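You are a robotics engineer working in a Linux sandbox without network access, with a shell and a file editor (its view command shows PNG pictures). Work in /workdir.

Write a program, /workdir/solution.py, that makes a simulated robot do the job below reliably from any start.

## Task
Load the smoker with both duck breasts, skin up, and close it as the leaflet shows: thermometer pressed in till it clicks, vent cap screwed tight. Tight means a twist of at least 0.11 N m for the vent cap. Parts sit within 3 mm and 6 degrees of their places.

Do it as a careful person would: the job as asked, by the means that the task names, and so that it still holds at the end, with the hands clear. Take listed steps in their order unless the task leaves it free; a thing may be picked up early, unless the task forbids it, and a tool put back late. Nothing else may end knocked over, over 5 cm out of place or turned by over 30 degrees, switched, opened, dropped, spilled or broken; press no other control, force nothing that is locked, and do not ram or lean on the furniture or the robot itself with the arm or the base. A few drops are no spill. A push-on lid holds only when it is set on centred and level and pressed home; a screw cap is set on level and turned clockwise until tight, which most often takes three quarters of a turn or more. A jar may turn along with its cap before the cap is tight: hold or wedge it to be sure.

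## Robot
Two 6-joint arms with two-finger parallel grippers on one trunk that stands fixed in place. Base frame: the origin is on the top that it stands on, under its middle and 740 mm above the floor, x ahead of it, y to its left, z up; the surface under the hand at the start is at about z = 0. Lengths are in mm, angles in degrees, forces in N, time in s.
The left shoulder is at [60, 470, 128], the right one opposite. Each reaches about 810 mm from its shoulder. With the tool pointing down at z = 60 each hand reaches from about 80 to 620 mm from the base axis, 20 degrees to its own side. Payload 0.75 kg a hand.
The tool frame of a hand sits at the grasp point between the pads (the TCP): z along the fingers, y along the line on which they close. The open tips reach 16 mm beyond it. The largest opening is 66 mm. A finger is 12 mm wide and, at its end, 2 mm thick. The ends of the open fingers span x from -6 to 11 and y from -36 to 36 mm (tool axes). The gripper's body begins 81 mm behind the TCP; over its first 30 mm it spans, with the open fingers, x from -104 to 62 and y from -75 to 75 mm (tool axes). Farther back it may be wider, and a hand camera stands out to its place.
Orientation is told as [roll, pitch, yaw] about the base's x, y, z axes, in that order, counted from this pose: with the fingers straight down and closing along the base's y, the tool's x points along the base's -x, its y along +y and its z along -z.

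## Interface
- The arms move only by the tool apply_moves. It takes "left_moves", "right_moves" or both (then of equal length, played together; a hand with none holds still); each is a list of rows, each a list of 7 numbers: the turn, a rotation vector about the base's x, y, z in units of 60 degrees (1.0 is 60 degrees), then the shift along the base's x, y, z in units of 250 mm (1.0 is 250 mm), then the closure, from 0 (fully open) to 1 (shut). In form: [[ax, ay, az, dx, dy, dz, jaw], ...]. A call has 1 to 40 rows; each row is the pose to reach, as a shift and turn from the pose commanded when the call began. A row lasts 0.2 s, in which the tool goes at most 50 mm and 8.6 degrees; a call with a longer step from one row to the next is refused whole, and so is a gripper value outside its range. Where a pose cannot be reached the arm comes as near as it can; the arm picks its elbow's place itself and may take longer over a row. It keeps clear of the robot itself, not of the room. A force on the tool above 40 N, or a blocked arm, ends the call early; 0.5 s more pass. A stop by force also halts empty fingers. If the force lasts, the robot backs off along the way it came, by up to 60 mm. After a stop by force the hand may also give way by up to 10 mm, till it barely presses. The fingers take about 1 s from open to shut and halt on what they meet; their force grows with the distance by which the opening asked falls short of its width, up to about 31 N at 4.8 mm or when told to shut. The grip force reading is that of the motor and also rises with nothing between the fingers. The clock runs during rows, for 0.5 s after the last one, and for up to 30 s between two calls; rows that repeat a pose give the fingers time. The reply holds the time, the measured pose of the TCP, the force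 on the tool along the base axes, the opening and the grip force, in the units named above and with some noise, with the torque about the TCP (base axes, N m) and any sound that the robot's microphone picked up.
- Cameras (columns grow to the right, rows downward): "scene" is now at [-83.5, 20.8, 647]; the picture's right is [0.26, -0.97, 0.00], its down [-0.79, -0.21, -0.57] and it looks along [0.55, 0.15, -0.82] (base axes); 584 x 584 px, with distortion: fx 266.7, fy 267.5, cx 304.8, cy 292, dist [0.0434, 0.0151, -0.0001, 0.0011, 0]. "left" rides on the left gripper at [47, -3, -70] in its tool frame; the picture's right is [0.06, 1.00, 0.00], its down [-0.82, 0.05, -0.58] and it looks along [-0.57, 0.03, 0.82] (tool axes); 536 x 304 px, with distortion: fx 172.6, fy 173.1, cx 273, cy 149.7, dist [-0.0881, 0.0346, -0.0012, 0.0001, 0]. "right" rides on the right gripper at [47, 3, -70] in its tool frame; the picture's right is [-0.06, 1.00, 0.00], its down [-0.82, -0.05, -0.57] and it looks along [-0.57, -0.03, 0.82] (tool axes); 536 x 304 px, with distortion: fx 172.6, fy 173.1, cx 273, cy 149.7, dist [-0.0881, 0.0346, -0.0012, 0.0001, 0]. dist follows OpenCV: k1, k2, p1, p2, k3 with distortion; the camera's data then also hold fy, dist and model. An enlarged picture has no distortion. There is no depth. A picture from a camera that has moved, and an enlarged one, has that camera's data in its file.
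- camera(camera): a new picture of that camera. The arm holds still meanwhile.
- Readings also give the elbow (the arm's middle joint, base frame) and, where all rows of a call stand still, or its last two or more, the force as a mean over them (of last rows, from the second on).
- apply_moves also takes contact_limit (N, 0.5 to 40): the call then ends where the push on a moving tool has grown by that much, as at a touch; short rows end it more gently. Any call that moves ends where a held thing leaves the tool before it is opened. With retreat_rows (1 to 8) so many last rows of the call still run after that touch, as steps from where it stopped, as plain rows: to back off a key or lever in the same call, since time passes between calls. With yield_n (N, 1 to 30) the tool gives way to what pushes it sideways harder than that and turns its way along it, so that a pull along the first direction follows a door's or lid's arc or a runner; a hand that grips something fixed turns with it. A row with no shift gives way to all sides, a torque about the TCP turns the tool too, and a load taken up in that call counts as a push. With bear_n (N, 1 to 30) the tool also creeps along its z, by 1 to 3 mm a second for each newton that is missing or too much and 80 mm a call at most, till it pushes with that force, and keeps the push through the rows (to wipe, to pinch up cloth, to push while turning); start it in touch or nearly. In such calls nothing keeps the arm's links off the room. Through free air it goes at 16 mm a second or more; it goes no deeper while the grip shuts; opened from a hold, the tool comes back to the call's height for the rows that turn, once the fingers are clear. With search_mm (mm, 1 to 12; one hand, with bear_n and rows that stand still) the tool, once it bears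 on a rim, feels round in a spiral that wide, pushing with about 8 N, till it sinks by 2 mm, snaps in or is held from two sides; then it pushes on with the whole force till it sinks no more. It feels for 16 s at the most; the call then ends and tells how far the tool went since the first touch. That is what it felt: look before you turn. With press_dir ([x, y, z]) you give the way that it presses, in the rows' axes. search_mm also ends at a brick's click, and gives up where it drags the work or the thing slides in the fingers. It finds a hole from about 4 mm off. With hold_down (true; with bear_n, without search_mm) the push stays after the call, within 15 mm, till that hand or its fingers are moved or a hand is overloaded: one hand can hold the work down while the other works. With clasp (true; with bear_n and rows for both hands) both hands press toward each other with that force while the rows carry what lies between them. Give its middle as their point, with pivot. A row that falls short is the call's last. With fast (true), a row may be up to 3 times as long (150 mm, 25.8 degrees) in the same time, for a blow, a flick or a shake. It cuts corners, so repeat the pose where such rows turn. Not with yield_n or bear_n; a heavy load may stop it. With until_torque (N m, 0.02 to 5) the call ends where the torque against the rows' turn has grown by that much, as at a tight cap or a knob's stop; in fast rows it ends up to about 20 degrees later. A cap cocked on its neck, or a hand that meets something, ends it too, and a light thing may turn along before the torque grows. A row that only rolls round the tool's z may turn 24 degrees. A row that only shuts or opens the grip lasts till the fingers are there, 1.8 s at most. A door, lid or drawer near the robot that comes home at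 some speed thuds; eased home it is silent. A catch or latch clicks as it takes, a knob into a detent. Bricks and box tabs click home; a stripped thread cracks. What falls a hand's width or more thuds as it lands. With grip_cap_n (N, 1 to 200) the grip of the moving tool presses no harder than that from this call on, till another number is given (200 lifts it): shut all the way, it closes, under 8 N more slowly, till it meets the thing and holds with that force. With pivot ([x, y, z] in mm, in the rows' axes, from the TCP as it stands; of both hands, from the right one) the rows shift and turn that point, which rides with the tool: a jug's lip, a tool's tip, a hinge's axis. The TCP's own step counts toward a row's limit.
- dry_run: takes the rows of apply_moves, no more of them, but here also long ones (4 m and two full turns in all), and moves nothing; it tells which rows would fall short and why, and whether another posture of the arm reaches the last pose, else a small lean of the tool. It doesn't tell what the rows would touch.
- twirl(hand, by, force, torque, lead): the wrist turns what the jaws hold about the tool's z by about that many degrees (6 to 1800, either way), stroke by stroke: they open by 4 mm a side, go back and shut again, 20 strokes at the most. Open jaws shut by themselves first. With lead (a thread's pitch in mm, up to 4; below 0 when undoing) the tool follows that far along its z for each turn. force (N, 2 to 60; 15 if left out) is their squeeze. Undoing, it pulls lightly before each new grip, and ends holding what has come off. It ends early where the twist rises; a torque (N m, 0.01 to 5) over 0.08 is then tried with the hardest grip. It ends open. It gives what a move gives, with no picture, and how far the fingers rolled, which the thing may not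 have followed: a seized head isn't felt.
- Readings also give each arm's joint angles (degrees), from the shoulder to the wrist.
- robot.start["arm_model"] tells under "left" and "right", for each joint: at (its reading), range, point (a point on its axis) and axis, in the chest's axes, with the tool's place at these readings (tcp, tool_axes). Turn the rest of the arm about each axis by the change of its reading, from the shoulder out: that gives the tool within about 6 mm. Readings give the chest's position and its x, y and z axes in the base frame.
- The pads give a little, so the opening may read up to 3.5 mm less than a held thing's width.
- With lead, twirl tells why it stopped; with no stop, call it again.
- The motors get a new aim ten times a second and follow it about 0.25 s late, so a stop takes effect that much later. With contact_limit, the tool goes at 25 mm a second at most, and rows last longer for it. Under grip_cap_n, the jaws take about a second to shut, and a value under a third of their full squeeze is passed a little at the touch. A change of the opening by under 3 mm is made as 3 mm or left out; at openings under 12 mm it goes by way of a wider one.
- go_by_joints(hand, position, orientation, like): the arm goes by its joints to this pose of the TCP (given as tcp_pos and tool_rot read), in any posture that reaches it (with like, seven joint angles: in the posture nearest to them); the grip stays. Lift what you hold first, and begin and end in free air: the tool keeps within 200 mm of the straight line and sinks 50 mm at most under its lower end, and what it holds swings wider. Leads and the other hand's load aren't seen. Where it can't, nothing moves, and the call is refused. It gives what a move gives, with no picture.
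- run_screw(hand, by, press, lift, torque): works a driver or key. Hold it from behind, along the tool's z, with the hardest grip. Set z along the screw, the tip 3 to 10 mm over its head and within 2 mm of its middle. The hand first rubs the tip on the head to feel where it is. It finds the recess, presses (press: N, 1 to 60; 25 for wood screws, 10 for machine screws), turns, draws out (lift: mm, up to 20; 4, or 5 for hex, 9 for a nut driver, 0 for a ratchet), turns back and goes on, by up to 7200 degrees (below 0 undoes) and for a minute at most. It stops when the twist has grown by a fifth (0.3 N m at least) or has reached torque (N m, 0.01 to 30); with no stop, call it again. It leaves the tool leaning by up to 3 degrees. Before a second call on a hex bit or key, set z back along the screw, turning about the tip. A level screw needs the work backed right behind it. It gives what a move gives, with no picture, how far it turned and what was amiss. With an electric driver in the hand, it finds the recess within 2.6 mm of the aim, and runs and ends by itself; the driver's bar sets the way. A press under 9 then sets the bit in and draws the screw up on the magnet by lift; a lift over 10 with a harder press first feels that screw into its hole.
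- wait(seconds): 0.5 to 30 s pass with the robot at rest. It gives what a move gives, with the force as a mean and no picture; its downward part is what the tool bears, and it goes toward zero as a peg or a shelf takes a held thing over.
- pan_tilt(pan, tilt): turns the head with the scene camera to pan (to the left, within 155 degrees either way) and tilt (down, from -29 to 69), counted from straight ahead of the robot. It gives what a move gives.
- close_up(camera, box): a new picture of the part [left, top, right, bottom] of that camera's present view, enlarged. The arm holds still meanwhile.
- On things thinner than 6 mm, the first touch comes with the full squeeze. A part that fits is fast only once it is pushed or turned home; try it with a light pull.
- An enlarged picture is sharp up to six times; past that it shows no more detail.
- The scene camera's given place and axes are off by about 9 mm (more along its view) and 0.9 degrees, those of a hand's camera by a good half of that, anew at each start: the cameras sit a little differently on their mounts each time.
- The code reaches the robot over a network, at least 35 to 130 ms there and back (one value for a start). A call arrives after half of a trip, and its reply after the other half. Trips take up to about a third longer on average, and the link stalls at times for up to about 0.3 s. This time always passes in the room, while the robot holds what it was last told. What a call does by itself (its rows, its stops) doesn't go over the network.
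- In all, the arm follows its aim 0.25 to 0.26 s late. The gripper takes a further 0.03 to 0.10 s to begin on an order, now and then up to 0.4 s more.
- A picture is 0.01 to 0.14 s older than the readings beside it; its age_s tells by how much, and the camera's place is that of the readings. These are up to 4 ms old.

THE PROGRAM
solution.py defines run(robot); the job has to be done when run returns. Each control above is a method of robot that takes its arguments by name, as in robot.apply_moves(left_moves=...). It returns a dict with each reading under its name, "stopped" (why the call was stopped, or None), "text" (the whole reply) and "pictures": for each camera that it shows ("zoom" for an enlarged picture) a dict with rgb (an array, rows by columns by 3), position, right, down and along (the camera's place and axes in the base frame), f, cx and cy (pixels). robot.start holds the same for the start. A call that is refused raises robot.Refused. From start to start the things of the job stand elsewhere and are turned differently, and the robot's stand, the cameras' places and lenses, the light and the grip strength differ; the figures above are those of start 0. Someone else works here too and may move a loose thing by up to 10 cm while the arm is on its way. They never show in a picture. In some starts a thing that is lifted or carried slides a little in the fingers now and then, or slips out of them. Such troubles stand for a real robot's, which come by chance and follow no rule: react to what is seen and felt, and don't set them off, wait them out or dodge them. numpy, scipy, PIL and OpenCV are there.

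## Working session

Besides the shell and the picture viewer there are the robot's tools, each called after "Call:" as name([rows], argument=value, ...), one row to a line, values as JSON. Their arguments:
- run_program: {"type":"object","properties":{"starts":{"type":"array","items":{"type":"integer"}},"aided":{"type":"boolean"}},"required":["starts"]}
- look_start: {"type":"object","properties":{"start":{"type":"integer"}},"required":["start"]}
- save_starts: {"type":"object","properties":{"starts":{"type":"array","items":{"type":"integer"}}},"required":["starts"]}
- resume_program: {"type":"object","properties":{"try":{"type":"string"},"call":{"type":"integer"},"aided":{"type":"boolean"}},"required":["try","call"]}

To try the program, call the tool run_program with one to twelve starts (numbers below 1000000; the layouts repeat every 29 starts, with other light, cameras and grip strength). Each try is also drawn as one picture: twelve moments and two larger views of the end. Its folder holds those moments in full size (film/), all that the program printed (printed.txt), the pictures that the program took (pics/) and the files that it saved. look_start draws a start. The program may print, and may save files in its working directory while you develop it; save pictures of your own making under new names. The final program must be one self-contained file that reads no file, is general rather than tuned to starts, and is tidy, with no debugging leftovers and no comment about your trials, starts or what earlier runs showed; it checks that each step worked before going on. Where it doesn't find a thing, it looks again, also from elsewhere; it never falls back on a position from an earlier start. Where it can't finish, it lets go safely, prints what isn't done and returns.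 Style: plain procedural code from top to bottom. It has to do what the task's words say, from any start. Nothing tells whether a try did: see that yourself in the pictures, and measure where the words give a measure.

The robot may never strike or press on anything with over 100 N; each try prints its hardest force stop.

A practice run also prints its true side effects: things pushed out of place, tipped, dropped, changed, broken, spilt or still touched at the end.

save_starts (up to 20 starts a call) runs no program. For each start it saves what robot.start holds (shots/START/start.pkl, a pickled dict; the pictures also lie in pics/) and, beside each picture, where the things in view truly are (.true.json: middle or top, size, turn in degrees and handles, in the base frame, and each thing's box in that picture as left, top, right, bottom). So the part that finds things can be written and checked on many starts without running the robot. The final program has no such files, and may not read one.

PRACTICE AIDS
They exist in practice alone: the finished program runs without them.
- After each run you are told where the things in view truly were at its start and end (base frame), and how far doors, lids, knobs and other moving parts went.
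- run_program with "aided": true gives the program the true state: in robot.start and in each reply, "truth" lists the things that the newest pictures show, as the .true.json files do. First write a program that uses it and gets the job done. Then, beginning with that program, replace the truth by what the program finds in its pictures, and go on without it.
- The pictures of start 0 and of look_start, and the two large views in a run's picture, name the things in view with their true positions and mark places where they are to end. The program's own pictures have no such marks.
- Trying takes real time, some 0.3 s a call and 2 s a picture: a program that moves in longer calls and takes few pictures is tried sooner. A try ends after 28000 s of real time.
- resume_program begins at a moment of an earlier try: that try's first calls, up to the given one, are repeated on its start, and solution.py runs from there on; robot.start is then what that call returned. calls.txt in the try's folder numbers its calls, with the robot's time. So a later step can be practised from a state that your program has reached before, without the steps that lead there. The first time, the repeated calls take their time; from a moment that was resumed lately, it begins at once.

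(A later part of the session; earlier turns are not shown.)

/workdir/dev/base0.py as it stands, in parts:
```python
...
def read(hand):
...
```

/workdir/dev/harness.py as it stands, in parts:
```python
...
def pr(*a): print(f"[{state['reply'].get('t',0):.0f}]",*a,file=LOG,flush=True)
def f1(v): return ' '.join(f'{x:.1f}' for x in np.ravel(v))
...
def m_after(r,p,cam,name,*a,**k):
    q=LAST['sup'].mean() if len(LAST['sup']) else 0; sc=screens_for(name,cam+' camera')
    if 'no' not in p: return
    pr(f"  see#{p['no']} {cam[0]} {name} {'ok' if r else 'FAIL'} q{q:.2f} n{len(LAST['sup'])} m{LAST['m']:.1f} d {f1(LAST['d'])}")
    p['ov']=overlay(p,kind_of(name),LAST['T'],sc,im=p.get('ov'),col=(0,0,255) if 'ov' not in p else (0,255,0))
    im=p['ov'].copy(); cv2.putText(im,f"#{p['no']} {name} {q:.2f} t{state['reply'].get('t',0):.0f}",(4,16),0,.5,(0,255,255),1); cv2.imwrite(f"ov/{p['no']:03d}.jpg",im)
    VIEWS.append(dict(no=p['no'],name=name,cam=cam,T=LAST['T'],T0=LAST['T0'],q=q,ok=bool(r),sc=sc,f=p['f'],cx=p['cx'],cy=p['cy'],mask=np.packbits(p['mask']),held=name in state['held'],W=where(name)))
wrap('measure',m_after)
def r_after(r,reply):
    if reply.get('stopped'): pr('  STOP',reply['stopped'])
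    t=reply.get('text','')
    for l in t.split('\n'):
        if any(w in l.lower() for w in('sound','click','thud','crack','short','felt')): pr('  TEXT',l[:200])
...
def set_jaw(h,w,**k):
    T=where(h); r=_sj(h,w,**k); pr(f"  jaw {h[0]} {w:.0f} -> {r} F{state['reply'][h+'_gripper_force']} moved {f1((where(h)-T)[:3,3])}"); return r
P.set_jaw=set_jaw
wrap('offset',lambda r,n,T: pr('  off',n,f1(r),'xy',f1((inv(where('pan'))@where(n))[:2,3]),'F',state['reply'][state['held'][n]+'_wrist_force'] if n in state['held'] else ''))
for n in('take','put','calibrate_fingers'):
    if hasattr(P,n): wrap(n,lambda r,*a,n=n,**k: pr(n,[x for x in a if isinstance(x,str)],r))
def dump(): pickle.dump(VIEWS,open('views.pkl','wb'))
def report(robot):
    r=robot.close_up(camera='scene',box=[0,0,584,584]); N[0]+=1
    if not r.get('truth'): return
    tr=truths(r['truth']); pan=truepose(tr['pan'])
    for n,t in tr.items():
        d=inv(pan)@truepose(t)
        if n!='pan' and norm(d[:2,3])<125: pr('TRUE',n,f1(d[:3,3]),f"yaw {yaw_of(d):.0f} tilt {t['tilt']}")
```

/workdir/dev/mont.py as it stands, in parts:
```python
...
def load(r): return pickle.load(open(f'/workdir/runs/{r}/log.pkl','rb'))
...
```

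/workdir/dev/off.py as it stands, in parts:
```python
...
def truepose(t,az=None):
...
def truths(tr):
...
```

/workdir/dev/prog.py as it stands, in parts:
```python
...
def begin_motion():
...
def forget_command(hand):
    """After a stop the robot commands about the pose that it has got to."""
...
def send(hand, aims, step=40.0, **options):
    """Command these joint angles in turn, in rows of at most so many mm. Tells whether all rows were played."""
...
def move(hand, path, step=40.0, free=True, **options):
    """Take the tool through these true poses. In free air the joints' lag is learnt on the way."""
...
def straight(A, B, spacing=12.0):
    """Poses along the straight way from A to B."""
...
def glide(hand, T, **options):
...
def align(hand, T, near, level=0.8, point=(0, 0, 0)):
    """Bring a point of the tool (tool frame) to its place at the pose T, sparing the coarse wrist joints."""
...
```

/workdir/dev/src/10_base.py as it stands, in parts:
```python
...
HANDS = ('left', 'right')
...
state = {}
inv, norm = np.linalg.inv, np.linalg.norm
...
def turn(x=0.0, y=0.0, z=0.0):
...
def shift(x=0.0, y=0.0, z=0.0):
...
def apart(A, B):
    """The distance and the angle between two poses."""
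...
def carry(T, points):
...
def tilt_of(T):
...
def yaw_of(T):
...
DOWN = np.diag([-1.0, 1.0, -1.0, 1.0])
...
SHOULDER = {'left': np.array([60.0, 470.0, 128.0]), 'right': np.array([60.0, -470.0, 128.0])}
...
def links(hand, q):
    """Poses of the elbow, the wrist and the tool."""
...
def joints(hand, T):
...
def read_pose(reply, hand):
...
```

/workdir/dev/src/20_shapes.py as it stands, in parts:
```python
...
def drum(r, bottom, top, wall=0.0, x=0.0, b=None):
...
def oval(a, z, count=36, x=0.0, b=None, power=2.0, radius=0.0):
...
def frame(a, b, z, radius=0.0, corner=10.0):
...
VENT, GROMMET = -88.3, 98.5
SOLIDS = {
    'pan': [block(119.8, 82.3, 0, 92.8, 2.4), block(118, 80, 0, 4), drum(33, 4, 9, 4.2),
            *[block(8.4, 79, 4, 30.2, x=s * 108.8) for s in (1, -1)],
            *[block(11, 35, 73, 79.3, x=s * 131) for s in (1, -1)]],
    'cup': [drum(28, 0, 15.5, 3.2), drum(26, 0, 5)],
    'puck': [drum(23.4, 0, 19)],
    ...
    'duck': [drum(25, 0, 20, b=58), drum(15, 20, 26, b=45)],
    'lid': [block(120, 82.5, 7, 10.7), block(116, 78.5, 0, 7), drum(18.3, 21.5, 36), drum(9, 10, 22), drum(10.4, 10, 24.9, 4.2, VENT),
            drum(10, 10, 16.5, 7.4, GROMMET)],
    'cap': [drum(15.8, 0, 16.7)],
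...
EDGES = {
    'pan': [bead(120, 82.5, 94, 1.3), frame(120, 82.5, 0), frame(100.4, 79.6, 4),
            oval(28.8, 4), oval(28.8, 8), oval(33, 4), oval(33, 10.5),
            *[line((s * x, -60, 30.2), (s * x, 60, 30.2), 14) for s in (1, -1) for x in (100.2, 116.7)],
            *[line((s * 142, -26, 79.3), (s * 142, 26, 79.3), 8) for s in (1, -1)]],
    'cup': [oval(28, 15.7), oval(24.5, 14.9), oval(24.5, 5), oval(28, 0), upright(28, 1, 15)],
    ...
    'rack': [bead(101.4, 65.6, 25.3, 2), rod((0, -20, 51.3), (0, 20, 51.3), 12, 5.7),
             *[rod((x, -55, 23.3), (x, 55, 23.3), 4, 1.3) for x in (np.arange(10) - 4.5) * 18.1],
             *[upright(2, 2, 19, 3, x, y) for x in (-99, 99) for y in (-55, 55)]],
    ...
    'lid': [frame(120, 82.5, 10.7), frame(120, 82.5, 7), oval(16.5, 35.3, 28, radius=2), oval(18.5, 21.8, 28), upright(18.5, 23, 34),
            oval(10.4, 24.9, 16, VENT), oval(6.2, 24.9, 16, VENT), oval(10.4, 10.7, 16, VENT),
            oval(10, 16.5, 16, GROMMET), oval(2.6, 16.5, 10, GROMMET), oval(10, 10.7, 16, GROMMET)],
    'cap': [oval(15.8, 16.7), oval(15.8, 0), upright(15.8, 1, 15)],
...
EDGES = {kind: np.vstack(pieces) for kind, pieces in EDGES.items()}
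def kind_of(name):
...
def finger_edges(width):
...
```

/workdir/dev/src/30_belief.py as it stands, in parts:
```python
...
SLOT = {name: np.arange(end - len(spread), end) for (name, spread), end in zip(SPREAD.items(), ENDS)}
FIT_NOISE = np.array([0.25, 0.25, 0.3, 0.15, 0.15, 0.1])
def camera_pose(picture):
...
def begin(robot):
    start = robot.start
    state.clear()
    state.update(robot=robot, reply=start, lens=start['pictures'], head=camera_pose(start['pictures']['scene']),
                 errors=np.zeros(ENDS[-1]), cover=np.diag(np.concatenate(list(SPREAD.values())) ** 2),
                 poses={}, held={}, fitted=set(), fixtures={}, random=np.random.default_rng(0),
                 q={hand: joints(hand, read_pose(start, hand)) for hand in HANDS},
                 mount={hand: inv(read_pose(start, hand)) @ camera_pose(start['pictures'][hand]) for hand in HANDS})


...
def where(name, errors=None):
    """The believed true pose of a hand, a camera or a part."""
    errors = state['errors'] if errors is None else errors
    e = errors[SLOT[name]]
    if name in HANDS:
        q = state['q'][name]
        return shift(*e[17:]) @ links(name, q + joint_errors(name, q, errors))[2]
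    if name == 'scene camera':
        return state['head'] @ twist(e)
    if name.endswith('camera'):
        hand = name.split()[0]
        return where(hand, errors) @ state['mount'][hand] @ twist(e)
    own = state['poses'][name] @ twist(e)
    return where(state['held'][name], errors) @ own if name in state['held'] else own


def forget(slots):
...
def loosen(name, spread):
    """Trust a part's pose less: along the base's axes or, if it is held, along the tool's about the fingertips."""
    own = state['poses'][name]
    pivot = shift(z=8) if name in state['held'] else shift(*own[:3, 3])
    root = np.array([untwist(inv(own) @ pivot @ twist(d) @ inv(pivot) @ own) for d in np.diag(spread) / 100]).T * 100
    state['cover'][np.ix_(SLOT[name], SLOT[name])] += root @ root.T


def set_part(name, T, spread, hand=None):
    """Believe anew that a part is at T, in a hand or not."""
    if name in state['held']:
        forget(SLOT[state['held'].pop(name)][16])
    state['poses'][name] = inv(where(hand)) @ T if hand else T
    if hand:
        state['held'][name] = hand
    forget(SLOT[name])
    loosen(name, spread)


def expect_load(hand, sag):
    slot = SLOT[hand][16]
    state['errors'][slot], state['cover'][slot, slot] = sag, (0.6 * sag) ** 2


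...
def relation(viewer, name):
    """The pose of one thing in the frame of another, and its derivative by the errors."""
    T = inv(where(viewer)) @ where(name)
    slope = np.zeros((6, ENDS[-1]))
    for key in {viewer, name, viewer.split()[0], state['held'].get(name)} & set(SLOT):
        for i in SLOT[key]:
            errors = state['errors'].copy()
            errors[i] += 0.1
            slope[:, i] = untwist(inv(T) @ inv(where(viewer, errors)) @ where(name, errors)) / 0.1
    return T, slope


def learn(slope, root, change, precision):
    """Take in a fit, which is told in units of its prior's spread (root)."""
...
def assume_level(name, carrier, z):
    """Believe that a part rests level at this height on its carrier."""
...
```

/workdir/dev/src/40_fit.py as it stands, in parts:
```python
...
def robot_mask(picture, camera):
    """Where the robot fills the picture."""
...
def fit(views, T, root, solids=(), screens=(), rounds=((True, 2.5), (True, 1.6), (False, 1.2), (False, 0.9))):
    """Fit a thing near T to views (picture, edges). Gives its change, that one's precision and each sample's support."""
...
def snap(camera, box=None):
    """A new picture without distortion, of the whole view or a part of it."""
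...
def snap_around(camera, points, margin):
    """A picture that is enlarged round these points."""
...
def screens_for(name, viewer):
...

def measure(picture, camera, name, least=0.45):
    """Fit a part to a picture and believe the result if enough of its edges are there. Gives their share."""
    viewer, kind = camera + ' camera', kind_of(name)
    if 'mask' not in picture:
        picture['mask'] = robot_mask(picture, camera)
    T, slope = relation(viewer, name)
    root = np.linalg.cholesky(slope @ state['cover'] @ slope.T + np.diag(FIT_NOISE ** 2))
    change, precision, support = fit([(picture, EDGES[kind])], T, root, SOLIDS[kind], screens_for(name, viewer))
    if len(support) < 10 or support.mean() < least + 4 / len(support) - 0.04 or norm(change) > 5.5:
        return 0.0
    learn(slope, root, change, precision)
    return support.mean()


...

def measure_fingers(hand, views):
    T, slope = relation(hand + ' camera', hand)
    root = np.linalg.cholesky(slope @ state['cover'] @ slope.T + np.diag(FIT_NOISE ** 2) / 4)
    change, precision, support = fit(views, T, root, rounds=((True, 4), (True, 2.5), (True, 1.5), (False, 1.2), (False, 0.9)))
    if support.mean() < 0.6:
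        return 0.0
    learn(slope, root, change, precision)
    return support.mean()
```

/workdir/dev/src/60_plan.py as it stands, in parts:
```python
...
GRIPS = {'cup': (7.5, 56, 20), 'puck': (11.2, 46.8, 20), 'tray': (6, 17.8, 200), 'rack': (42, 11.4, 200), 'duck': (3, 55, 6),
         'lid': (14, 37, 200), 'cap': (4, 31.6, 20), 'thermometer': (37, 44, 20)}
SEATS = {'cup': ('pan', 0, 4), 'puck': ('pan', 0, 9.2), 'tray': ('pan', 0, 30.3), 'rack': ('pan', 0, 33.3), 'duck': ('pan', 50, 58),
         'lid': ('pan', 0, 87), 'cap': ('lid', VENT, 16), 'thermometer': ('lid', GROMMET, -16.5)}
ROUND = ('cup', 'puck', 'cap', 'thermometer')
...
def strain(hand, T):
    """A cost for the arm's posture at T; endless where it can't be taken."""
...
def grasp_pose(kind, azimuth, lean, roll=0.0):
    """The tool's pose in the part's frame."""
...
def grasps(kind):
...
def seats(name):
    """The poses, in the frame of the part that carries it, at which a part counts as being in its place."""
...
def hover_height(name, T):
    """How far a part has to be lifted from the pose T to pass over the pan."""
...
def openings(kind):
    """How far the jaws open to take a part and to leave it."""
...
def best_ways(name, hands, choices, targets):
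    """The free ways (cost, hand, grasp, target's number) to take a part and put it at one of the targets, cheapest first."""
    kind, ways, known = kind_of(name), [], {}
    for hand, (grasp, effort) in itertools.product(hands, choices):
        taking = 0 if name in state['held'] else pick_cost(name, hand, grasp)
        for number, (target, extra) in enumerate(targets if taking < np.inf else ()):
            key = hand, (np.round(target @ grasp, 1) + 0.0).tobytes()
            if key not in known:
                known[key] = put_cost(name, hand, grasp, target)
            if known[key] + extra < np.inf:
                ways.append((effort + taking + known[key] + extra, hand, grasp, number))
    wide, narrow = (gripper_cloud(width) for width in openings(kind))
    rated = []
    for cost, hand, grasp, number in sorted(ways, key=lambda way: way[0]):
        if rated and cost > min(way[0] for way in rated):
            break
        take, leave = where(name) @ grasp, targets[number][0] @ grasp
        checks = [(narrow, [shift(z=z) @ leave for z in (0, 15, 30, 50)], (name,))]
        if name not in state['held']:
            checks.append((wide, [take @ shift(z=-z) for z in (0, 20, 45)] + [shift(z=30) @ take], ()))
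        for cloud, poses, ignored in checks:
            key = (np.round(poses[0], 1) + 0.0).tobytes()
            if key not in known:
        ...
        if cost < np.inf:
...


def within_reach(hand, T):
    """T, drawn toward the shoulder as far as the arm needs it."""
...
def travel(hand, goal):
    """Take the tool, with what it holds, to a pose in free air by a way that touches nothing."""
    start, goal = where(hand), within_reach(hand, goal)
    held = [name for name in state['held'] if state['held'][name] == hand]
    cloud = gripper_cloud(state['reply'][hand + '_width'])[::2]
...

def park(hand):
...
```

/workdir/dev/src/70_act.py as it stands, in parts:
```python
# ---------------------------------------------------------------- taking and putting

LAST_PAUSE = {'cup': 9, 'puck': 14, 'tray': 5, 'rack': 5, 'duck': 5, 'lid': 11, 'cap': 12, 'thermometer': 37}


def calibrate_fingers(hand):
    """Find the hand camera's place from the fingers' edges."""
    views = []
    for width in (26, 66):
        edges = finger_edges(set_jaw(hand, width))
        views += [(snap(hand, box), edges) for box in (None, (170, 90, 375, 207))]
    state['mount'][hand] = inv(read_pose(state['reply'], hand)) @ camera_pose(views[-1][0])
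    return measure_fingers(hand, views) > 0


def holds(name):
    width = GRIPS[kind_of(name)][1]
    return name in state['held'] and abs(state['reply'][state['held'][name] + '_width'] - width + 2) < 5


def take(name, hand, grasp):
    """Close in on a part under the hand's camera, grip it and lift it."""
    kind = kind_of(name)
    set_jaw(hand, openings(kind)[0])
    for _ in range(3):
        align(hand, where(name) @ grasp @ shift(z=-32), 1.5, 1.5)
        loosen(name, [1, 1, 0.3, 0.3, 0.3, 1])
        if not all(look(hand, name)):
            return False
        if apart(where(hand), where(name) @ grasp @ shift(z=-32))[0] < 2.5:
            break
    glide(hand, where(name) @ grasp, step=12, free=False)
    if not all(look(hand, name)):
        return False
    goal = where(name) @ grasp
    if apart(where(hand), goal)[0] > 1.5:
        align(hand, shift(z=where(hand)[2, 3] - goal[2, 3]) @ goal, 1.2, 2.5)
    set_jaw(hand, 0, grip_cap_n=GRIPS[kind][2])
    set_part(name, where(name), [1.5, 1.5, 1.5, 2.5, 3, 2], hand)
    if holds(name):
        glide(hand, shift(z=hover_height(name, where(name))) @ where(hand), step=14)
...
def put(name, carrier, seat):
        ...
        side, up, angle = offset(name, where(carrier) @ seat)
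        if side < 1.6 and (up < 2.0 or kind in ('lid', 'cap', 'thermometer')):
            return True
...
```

View /workdir/view/a.png

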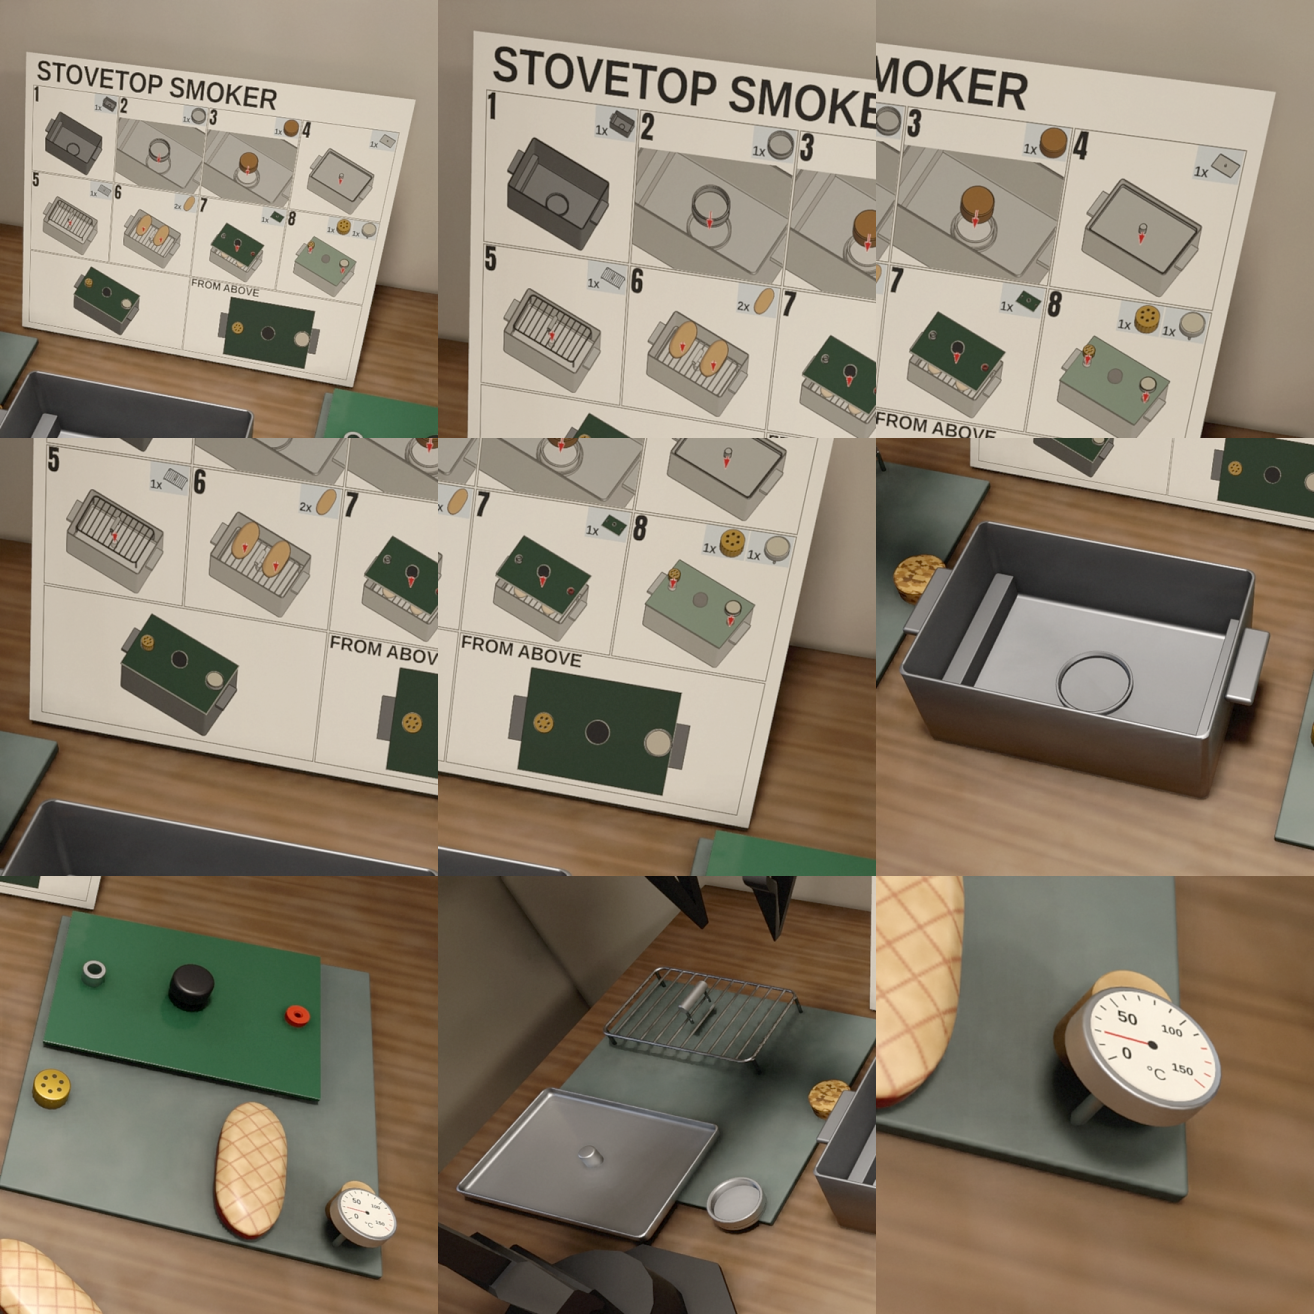

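```bash
cd /workdir/dev; python - <<'E'
import pickle
for r in('009_start0','010_start18','011_start21'):
    L=pickle.load(open(f'../runs/{r}/log.pkl','rb')); print(r,type(L),len(L)); e=L[5]; print({k:(type(v).__name__) for k,v in e.items()} if isinstance(e,dict) else [type(x) for x in e])
E
cat exp1.py | head -50
```

```text
009_start0 <class 'list'> 13
{'position': 'ndarray', 'right': 'ndarray', 'down': 'ndarray', 'along': 'ndarray', 'f': 'float', 'cx': 'float', 'cy': 'float', 'age_s': 'float', 'tag': 'str', 'cam': 'str', 'box': 'list', 'truth': 'list', 'r': 'dict', 'cmd': 'ndarray'}
010_start18 <class 'list'> 54
{'tag': 'str', 'q0': 'ndarray', 'want': 'ndarray', 'got': 'ndarray', 'q': 'ndarray', 'true': 'ndarray', 'e1': 'ndarray', 'e2': 'ndarray', 'lag': 'ndarray', 'cmd': 'ndarray'}
011_start21 <class 'list'> 76
[<class 'numpy.ndarray'>, <class 'numpy.ndarray'>, <class 'numpy.ndarray'>, <class 'list'>]
from off import *
def dn(x,y,z,yaw=0,tilt=0): return shift(x,y,z)@turn(z=yaw)@turn(y=-tilt)@DOWN
def run(robot):
    begin(robot); begin_motion(); h='left'
    move(h,[dn(330,100,160,-40)]); q=state['drive'][h]['command']; log=[]
    for a in [*range(0,18),*range(18,-14,-1),*range(-14,12)]:
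        c=q+a*np.array([.06,.13,.1,.08,.08,.08]); send(h,[c]); log.append((c,state['q'][h],np.array(state['reply']['left_joint angles'])[[0,1,3,4,5,6]],state['reply']['left_wrist_force']))
    pickle.dump(log,open('log.pkl','wb'))
```

```bash
cd /workdir/dev; python - <<'E'
import re
s=open('src/10_base.py').read()
s=s.replace("'lid', 'cap', 'thermometer')","'lid', 'thermometer', 'cap')")
open('src/10_base.py','w').write(s)

s=open('src/20_shapes.py').read()
s=s.replace("oval(10.4, 24.9, 16, VENT), oval(6.2, 24.9, 16, VENT), oval(10.4, 10.7, 16, VENT),","oval(10.6, 25, 16, VENT), oval(6.7, 25.3, 16, VENT), oval(10.6, 10.7, 16, VENT),")
s=s.replace("oval(10, 16.5, 16, GROMMET), oval(2.6, 16.5, 10, GROMMET)","oval(10.1, 17, 16, GROMMET), oval(2.7, 16, 10, GROMMET)")
s=s.replace("drum(10, 10, 16.5, 7.4, GROMMET)","drum(10, 10, 16, 7, GROMMET)").replace("drum(10.4, 10, 24.9, 4.2, VENT)","drum(10.5, 10, 25, 3.7, VENT)")
s=s.replace("(np.arange(10) - 4.5) * 18.1]","(np.arange(10) - 4.5) * 18.2]")
open('src/20_shapes.py','w').write(s)

s=open('src/30_belief.py').read()
s=s.replace("poses={}, held={}, fitted=set()","poses={}, parent={}, fitted=set()")
s=s.replace("""    return where(state['held'][name], errors) @ own if name in state['held'] else own
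""","""    return where(state['parent'][name], errors) @ own if state['parent'][name] else own


def holder(name):
    return state['parent'].get(name) if state['parent'].get(name) in HANDS else None


def lineage(name):
    \"\"\"A thing and all that carries it.\"\"\"
    parent = name.split()[0] if name.endswith('camera') else state['parent'].get(name)
    return {name} | (lineage(parent) if parent in SLOT else set())
""")
s=s.replace("pivot = shift(z=8) if name in state['held'] else","pivot = shift(z=8) if holder(name) else")
s=s.replace("along the base's axes or, if it is held, along the tool's about the fingertips","along its carrier's axes, and about the fingertips if it is held")
a=s.index("def set_part"); b=s.index("def expect_load")
s=s[:a]+'''def set_part(name, T, spread, parent=None):
    """Believe anew that a part is at T: in a hand, on another part or loose."""
    if holder(name):
        forget(SLOT[holder(name)][16])
    state['poses'][name] = inv(where(parent)) @ T if parent else T
    state['parent'][name] = parent
    forget(SLOT[name])
    loosen(name, spread)


'''+s[b:]
s=s.replace("for key in {viewer, name, viewer.split()[0], state['held'].get(name)} & set(SLOT):","for key in lineage(viewer) ^ lineage(name):")
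open('src/30_belief.py','w').write(s)

s=open('src/40_fit.py').read()
a=s.index("def measure(picture"); b=s.index("def measure_fingers")
s=s[:a]+'''def measure(picture, camera, name):
    """Fit a part to a picture and believe the result if its edges are there. Gives None if it is out of sight."""
    viewer, kind = camera + ' camera', kind_of(name)
    if 'mask' not in picture:
        picture['mask'] = robot_mask(picture, camera)
    T, slope = relation(viewer, name)
    root = np.linalg.cholesky(slope @ state['cover'] @ slope.T + np.diag(FIT_NOISE ** 2))
    change, precision, support = fit([(picture, EDGES[kind])], T, root, SOLIDS[kind], screens_for(name, viewer))
    if len(support) < 10:
        return None
    if support.mean() < 0.42 + 4 / len(support) or norm(change) > 5.5:
        return False if len(support) >= 30 else None
    learn(slope, root, change, precision)
    return True


def look(camera, *names):
    """Look at parts with a camera, and tell for each whether it is about where it was expected."""
    picture = snap_around(camera, np.vstack([carry(where(name), EDGES[kind_of(name)][::4, :3]) for name in names]), 18)
    answers = []
    for name in names:
        seen = measure(picture, camera, name)
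        if seen is False:
            loosen(name, [4, 0.3, 4, 1, 9, 3] if holder(name) else [5, 5, 0, 0, 0, 3] if name == 'pan' else [5, 5, 3, 3, 3, 4])
            seen = measure(picture, camera, name)
        answers.append(seen)
    return answers


'''+s[b:]
s=s.replace("""    if support.mean() < 0.6:
        return 0.0
    learn(slope, root, change, precision)
    return support.mean()""","""    if support.mean() < 0.6:
        return False
    learn(slope, root, change, precision)
    return True""")
open('src/40_fit.py','w').write(s)

s=open('src/60_plan.py').read()
s=s.replace("taking = 0 if name in state['held'] else","taking = 0 if holder(name) else").replace("if name not in state['held']:","if not holder(name):")
s=s.replace("held = [name for name in state['held'] if state['held'][name] == hand]","held = [name for name in state['poses'] if holder(name) == hand]")
s=s.replace("'tray': ('pan', 0, 30.3), 'rack': ('pan', 0, 33.3), 'duck': ('pan', 50, 58),","'tray': ('pan', 0, 30.4), 'rack': ('pan', 0, 33.8), 'duck': ('pan', 50, 62),")
s=s.replace("'lid': ('pan', 0, 87), 'cap': ('lid', VENT, 16)","'lid': ('pan', 0, 87.2), 'cap': ('lid', VENT, 16.5)")
s=s.replace("'cap': (4, 31.6, 20), 'thermometer': (37, 44, 20)}","'cap': (4, 31.6, 20), 'thermometer': (37, 44, 200)}")
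open('src/60_plan.py','w').write(s)

open('src/70_act.py','w').write('''# ---------------------------------------------------------------- taking and putting

# Per kind: the heights over its seat of the last pause and of the release, and the arm's sag under it.
LOWERING = {'cup': (9, -0.5, 0.03), 'puck': (14, -0.5, 0.01), 'tray': (5, 1, 0.2), 'rack': (5, 1, 0.1), 'duck': (7, 2, 0.1),
            'lid': (11, -0.5, 0.2), 'cap': (12, -0.5, 0.01), 'thermometer': (37, 26, 0.02)}
UNGUIDED = ('tray', 'rack', 'duck')


def calibrate_fingers(hand):
    """Find the hand camera's place from the fingers' edges."""
    views = []
    for width in (26, 66):
        edges = finger_edges(set_jaw(hand, width))
        views += [(snap(hand, box), edges) for box in (None, (170, 90, 375, 207))]
    state['mount'][hand] = inv(read_pose(state['reply'], hand)) @ camera_pose(views[-1][0])
    return measure_fingers(hand, views)


def holds(name):
    width = GRIPS[kind_of(name)][1]
    return holder(name) is not None and abs(state['reply'][holder(name) + '_width'] - width + 1.5) < 4.5


def close_in(name, hand, grasp):
    """Bring the open fingers round a part under the hand's camera. Fails if the part isn't there any more."""
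    travel(hand, where(name) @ grasp @ shift(z=-70))
    set_jaw(hand, openings(kind_of(name))[0])
    if not all(look(hand, name)):
        return False
    for _ in range(3):
        align(hand, where(name) @ grasp @ shift(z=-32), 1.5, 1.5)
        loosen(name, [1, 1, 0.3, 0.3, 0.3, 1])
        if not all(look(hand, name)):
            return False
        if apart(where(hand), where(name) @ grasp @ shift(z=-32))[0] < 2.5:
            break
    glide(hand, where(name) @ grasp, step=12, free=False)
    if not all(look(hand, name)):
        return False
    goal = where(name) @ grasp
    if apart(where(hand), goal)[0] > 1.5:
        align(hand, shift(z=where(hand)[2, 3] - goal[2, 3]) @ goal, 1.2, 2.5)
    return True


def take(name, hand, grasp, lift):
    if not close_in(name, hand, grasp):
        return False
    set_jaw(hand, 0, grip_cap_n=GRIPS[kind_of(name)][2])
    set_part(name, where(name), [1.2, 1.2, 1.0, 2, 2.5, 2], hand)
    if holds(name):
        expect_load(hand, LOWERING[kind_of(name)][2])
        glide(hand, within_reach(hand, shift(z=lift) @ where(hand)), step=14)
    return holds(name) and look(hand, name)[0] is not False


def offset(name, target):
    """How far a part is from its target: sideways, upward and by angle."""
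    T = inv(target) @ where(name)
    return norm(T[:2, 3]), T[2, 3], tilt_of(T) if kind_of(name) in ROUND else apart(target, where(name))[1]


def rise(hand, height):
    glide(hand, within_reach(hand, shift(z=height) @ where(hand)), step=14)


def let_go(name, carrier=None):
    hand = holder(name)
    set_part(name, where(name), [2, 2, 2, 2, 2, 1.5], carrier)
    set_jaw(hand, openings(kind_of(name))[1], grip_cap_n=200)
    rise(hand, max(hover_height(name, where(name)), 40))


def watch(name, carrier):
    """Look at a held part and at its carrier. Tells whether both are about where they were expected."""
    loosen(name, [0.6, 0.1, 0.6, 0.2, 1.2, 0.4])
    answers = list(zip(look(holder(name), carrier, name), look('scene', carrier, name)))
    return all(any(pair) for pair in answers)


def steer(name, carrier, seat, lift, near):
    """Bring a held part to this height over its seat, which is given in the carrier's frame."""
    hand = holder(name)
    for _ in range(5):
        goal = shift(z=lift) @ where(carrier) @ seat @ inv(state['poses'][name])
        align(hand, goal, near * 0.7, 1.5 if kind_of(name) in ROUND else 0.8, state['poses'][name][:3, 3])
        if not (holds(name) and watch(name, carrier)):
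            return False
        side, up, angle = offset(name, where(carrier) @ seat)
        if side < near and abs(up - lift) < 2 * near and angle < 2:
            break
    return side < 2 * near


def put(name, carrier, seat):
    """Lower a held part on to its seat."""
    hand, (pause, release, _) = holder(name), LOWERING[kind_of(name)]

    def goal(lift):
        return shift(z=lift) @ where(carrier) @ seat @ inv(state['poses'][name])

    hover = hover_height(name, where(carrier) @ seat)
    travel(hand, goal(hover))
    if not (holds(name) and watch(name, carrier) and steer(name, carrier, seat, hover, 1.6)):
        return False
    for _ in range(4):
        glide(hand, goal(pause), step=12)
        if not steer(name, carrier, seat, pause, 0.9):
            return False
        if kind_of(name) in UNGUIDED:
            return steer(name, carrier, seat, release, 0.9)
        glide(hand, goal(release), step=6, free=False)
        if not (holds(name) and watch(name, carrier)):
            return False
        side, up, angle = offset(name, where(carrier) @ seat)
        if side < 2.5 and up < release + 3:
            return True
    return False


''')
s=open('harness.py').read()
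s=s.replace("held=name in state['held']","held=holder(name)").replace("state['reply'][state['held'][n]+'_wrist_force'] if n in state['held'] else ''","(state['reply'][holder(n)+'_wrist_force'][2],round(state['errors'][SLOT[holder(n)][16]],2)) if holder(n) else ''")
s=s.replace("{'ok' if r else 'FAIL'}","{'ok' if r else 'FAIL' if r is False else 'none'}")
s=s.replace("def r_after(r,reply):\n","DRV=[]\ndef r_after(r,reply):\n    if 'drive' in state: DRV.append({h:(state['drive'][h]['command'].copy(),state['q'][h].copy(),reply[h+'_wrist_force'],reply[h+'_moment'],reply['t']) for h in HANDS})\n")
s=s.replace("def dump(): pickle.dump(VIEWS,open('views.pkl','wb'))","def dump(): pickle.dump(VIEWS,open('views.pkl','wb')); pickle.dump(DRV,open('drv.pkl','wb'))")
s=s.replace("d=inv(pan)@truepose(t)\n","d=inv(pan)@truepose(t); d=d if abs(yaw_of(inv(pan)@where('pan')))<90 else turn(z=180)@d\n")
open('harness.py','w').write(s)
E
./build.sh
cat > exp4.py <<'E'
from harness import *
import traceback
START=int(os.getcwd().split('start')[-1])
def refresh(robot,only=None):
    r=robot.close_up(camera='scene',box=[0,0,584,584]); N[0]+=1; tr=truths(r['truth'])
    for n,t in tr.items():
        if only and kind_of(n) not in(kind_of(only),'pan') or n in state['fitted'] or holder(n): continue
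        T=truepose(t)
        if n=='pan' and only:
            if apart(T,where(n))[0]<5: continue
        set_part(n,T,[3,3,.3,.15,.15,2] if n=='pan' else [5,5,2,2,2,3])
def txt(h):
    r=state['reply']; T=where(h); d=state['drive'][h]
    pr('   R',f1(T[:3,3]),'F',r[h+'_wrist_force'],'Mz %.3f'%(np.array(r[h+'_moment'])@T[:3,2]),'q5 %.1f lag %.2f'%(state['q'][h][5],d['command'][5]-state['q'][h][5]),'w',r[h+'_width'],r[h+'_gripper_force'],r['stopped'] or '')
def press(robot):
    n='thermometer'; W=where(n)
    G=[(shift(z=50)@turn(z=a)@turn(y=l)@DOWN@shift(-2.8,0,-16),(l/15)**2) for a in range(0,360,15) for l in range(-40,41,8)]
    c,h,g=min(((e+strain(h,W@g)+strain(h,shift(z=40)@W@g)+.3*(g[2,0]>0),h,g) for h in HANDS for g,e in G),key=lambda x:x[0]); pr('PRESS',h,c,tilt_of(g@DOWN))
    for o in HANDS:
        if o!=h: park(o)
    travel(h,shift(z=40)@W@g); set_jaw(h,66); look(h,'lid',n); offset(n,where('lid')@seats(n)[0]); set_jaw(h,0,grip_cap_n=200)
    align(h,shift(z=6)@where(n)@g,1); txt(h); T=where(n)@g
    if START%2:
        for f in(6,12,18,24,30):
            send(h,[state['drive'][h]['command']]*10,bear_n=f,press_dir=[0,0,-1]); txt(h)
            if 'click' in state['reply']['text']: break
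        forget_command(h)
    else:
        q0=state['drive'][h]['command']; T0=links(h,q0)[2]
        for d in range(4,70,4):
            if not send(h,[joints(h,shift(z=-d)@T0)],step=4): break
            txt(h)
            if 'click' in state['reply']['text']: break
    rise(h,45); set_jaw(h,66); loosen(n,[1,1,10,1,1,1]); look(h,'lid',n); offset(n,where('lid')@seats(n)[0]); park(h); report(robot)
def tighten(robot):
    n='cap'; W=shift(*where(n)[:3,3])
    c,h,g=min(((strain(h,W@g)+abs(joints(h,W@g)[5]+140)/10,h,g) for h in HANDS for g in[grasp_pose('cap',a,0) for a in range(0,360,5)]),key=lambda x:x[0]); pr('TIGHT',h,c)
    set_part(n,W,[1,1,1,1,1,0],'lid')
    for o in HANDS:
        if o!=h: park(o)
    for stroke in range(3):
        if not close_in(n,h,g): pr('noclose'); break
        set_jaw(h,0,grip_cap_n=(10,20,200)[START%3]); glide(h,shift(z=-2)@where(h),free=False); txt(h); high=0
        while state['q'][h][5]<150 and high<4:
            if not send(h,[state['drive'][h]['command']+[0,0,0,0,0,15 if not high else 3]]): break
            txt(h); high+=abs(np.array(state['reply'][h+'_moment'])@where(h)[:3,2])>.17
        set_jaw(h,50,grip_cap_n=200); rise(h,40); loosen(n,[1,1,2,1,1,0]); look(h,'lid',n); offset(n,where('lid')@seats(n)[0]); report(robot)
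        if high: break
    park(h)
def run(robot):
  try:
    begin(robot); begin_motion()
    for h in HANDS: move(h,straight(where(h),shift(260,SHOULDER[h][1],290)@DOWN,40))
    for h in HANDS: calibrate_fingers(h)
    refresh(robot)
    pr(look('scene','pan')); c=where('pan')[:3,3]
    for h in HANDS:
        a=np.degrees(np.arctan2(*(c-SHOULDER[h])[1::-1]))
        for da,z in((0,200),(60,170)):
            travel(h,shift(c[0],c[1],z)@turn(z=a+da)@shift(x=-30)@DOWN); look(h,'pan')
        park(h)
    for n in (['tray','rack','duck1','duck2'] if START%29==16 else ['lid','thermometer','cap']):
      carrier=SEATS[kind_of(n)][0]
      for attempt in range(3):
        S=seats(n); TS=[where(carrier)@x for x in S]; ex=[0]*len(S)
        if n=='lid': ex=[min(strain(h,T@shift(VENT,0,45)@turn(z=a)@DOWN) for a in(0,90,-90) for h in HANDS)+(T@[VENT,0,0,1])[0]/200 for T in TS]
        w=best_ways(n,[holder(n)],[(inv(state['poses'][n]),0)],list(zip(TS,ex))) if holder(n) else best_ways(n,HANDS,grasps(kind_of(n)),list(zip(TS,ex)))
        if not w: pr('no way',n); break
        c,h,g,k=w[0]; pr('WAY',n,h,c,tilt_of(g@DOWN))
        if not((holder(n) or take(n,h,g,hover_height(n,where(n)))) and put(n,carrier,S[k])):
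            if holder(n) and not holds(n): let_go(n)
            rise(h,60); park(h); refresh(robot,n); look('scene','pan'); continue
        if n=='thermometer': glide(h,shift(z=-8)@where(h),step=4,free=False); txt(h)
        let_go(n,carrier); state['fitted'].add(n); set_jaw(h,66); look(h,carrier,n); offset(n,where(carrier)@S[k])
        if n in('tray','rack','duck1','duck2'): assume_level(n,carrier,S[k][2,3]); loosen(n,[1,1,0,0,0,1]); look(h,carrier,n); offset(n,where(carrier)@S[k])
        park(h); look('scene',carrier,n); offset(n,where(carrier)@S[k]); report(robot)
        if n=='thermometer': press(robot)
        if n=='cap': tighten(robot)
        break
      if n not in state['fitted'] and n=='lid': break
  except Exception: pr(traceback.format_exc())
  dump()
E
sed -i 's/exp3/exp4/' ../solution.py; python - <<'E'
print([s for s in range(87,200) if s%29 in(1,12,13,24,16)])
E
```

```text
[88, 99, 100, 103, 111, 117, 128, 129, 132, 140, 146, 157, 158, 161, 169, 175, 186, 187, 190, 198]
```

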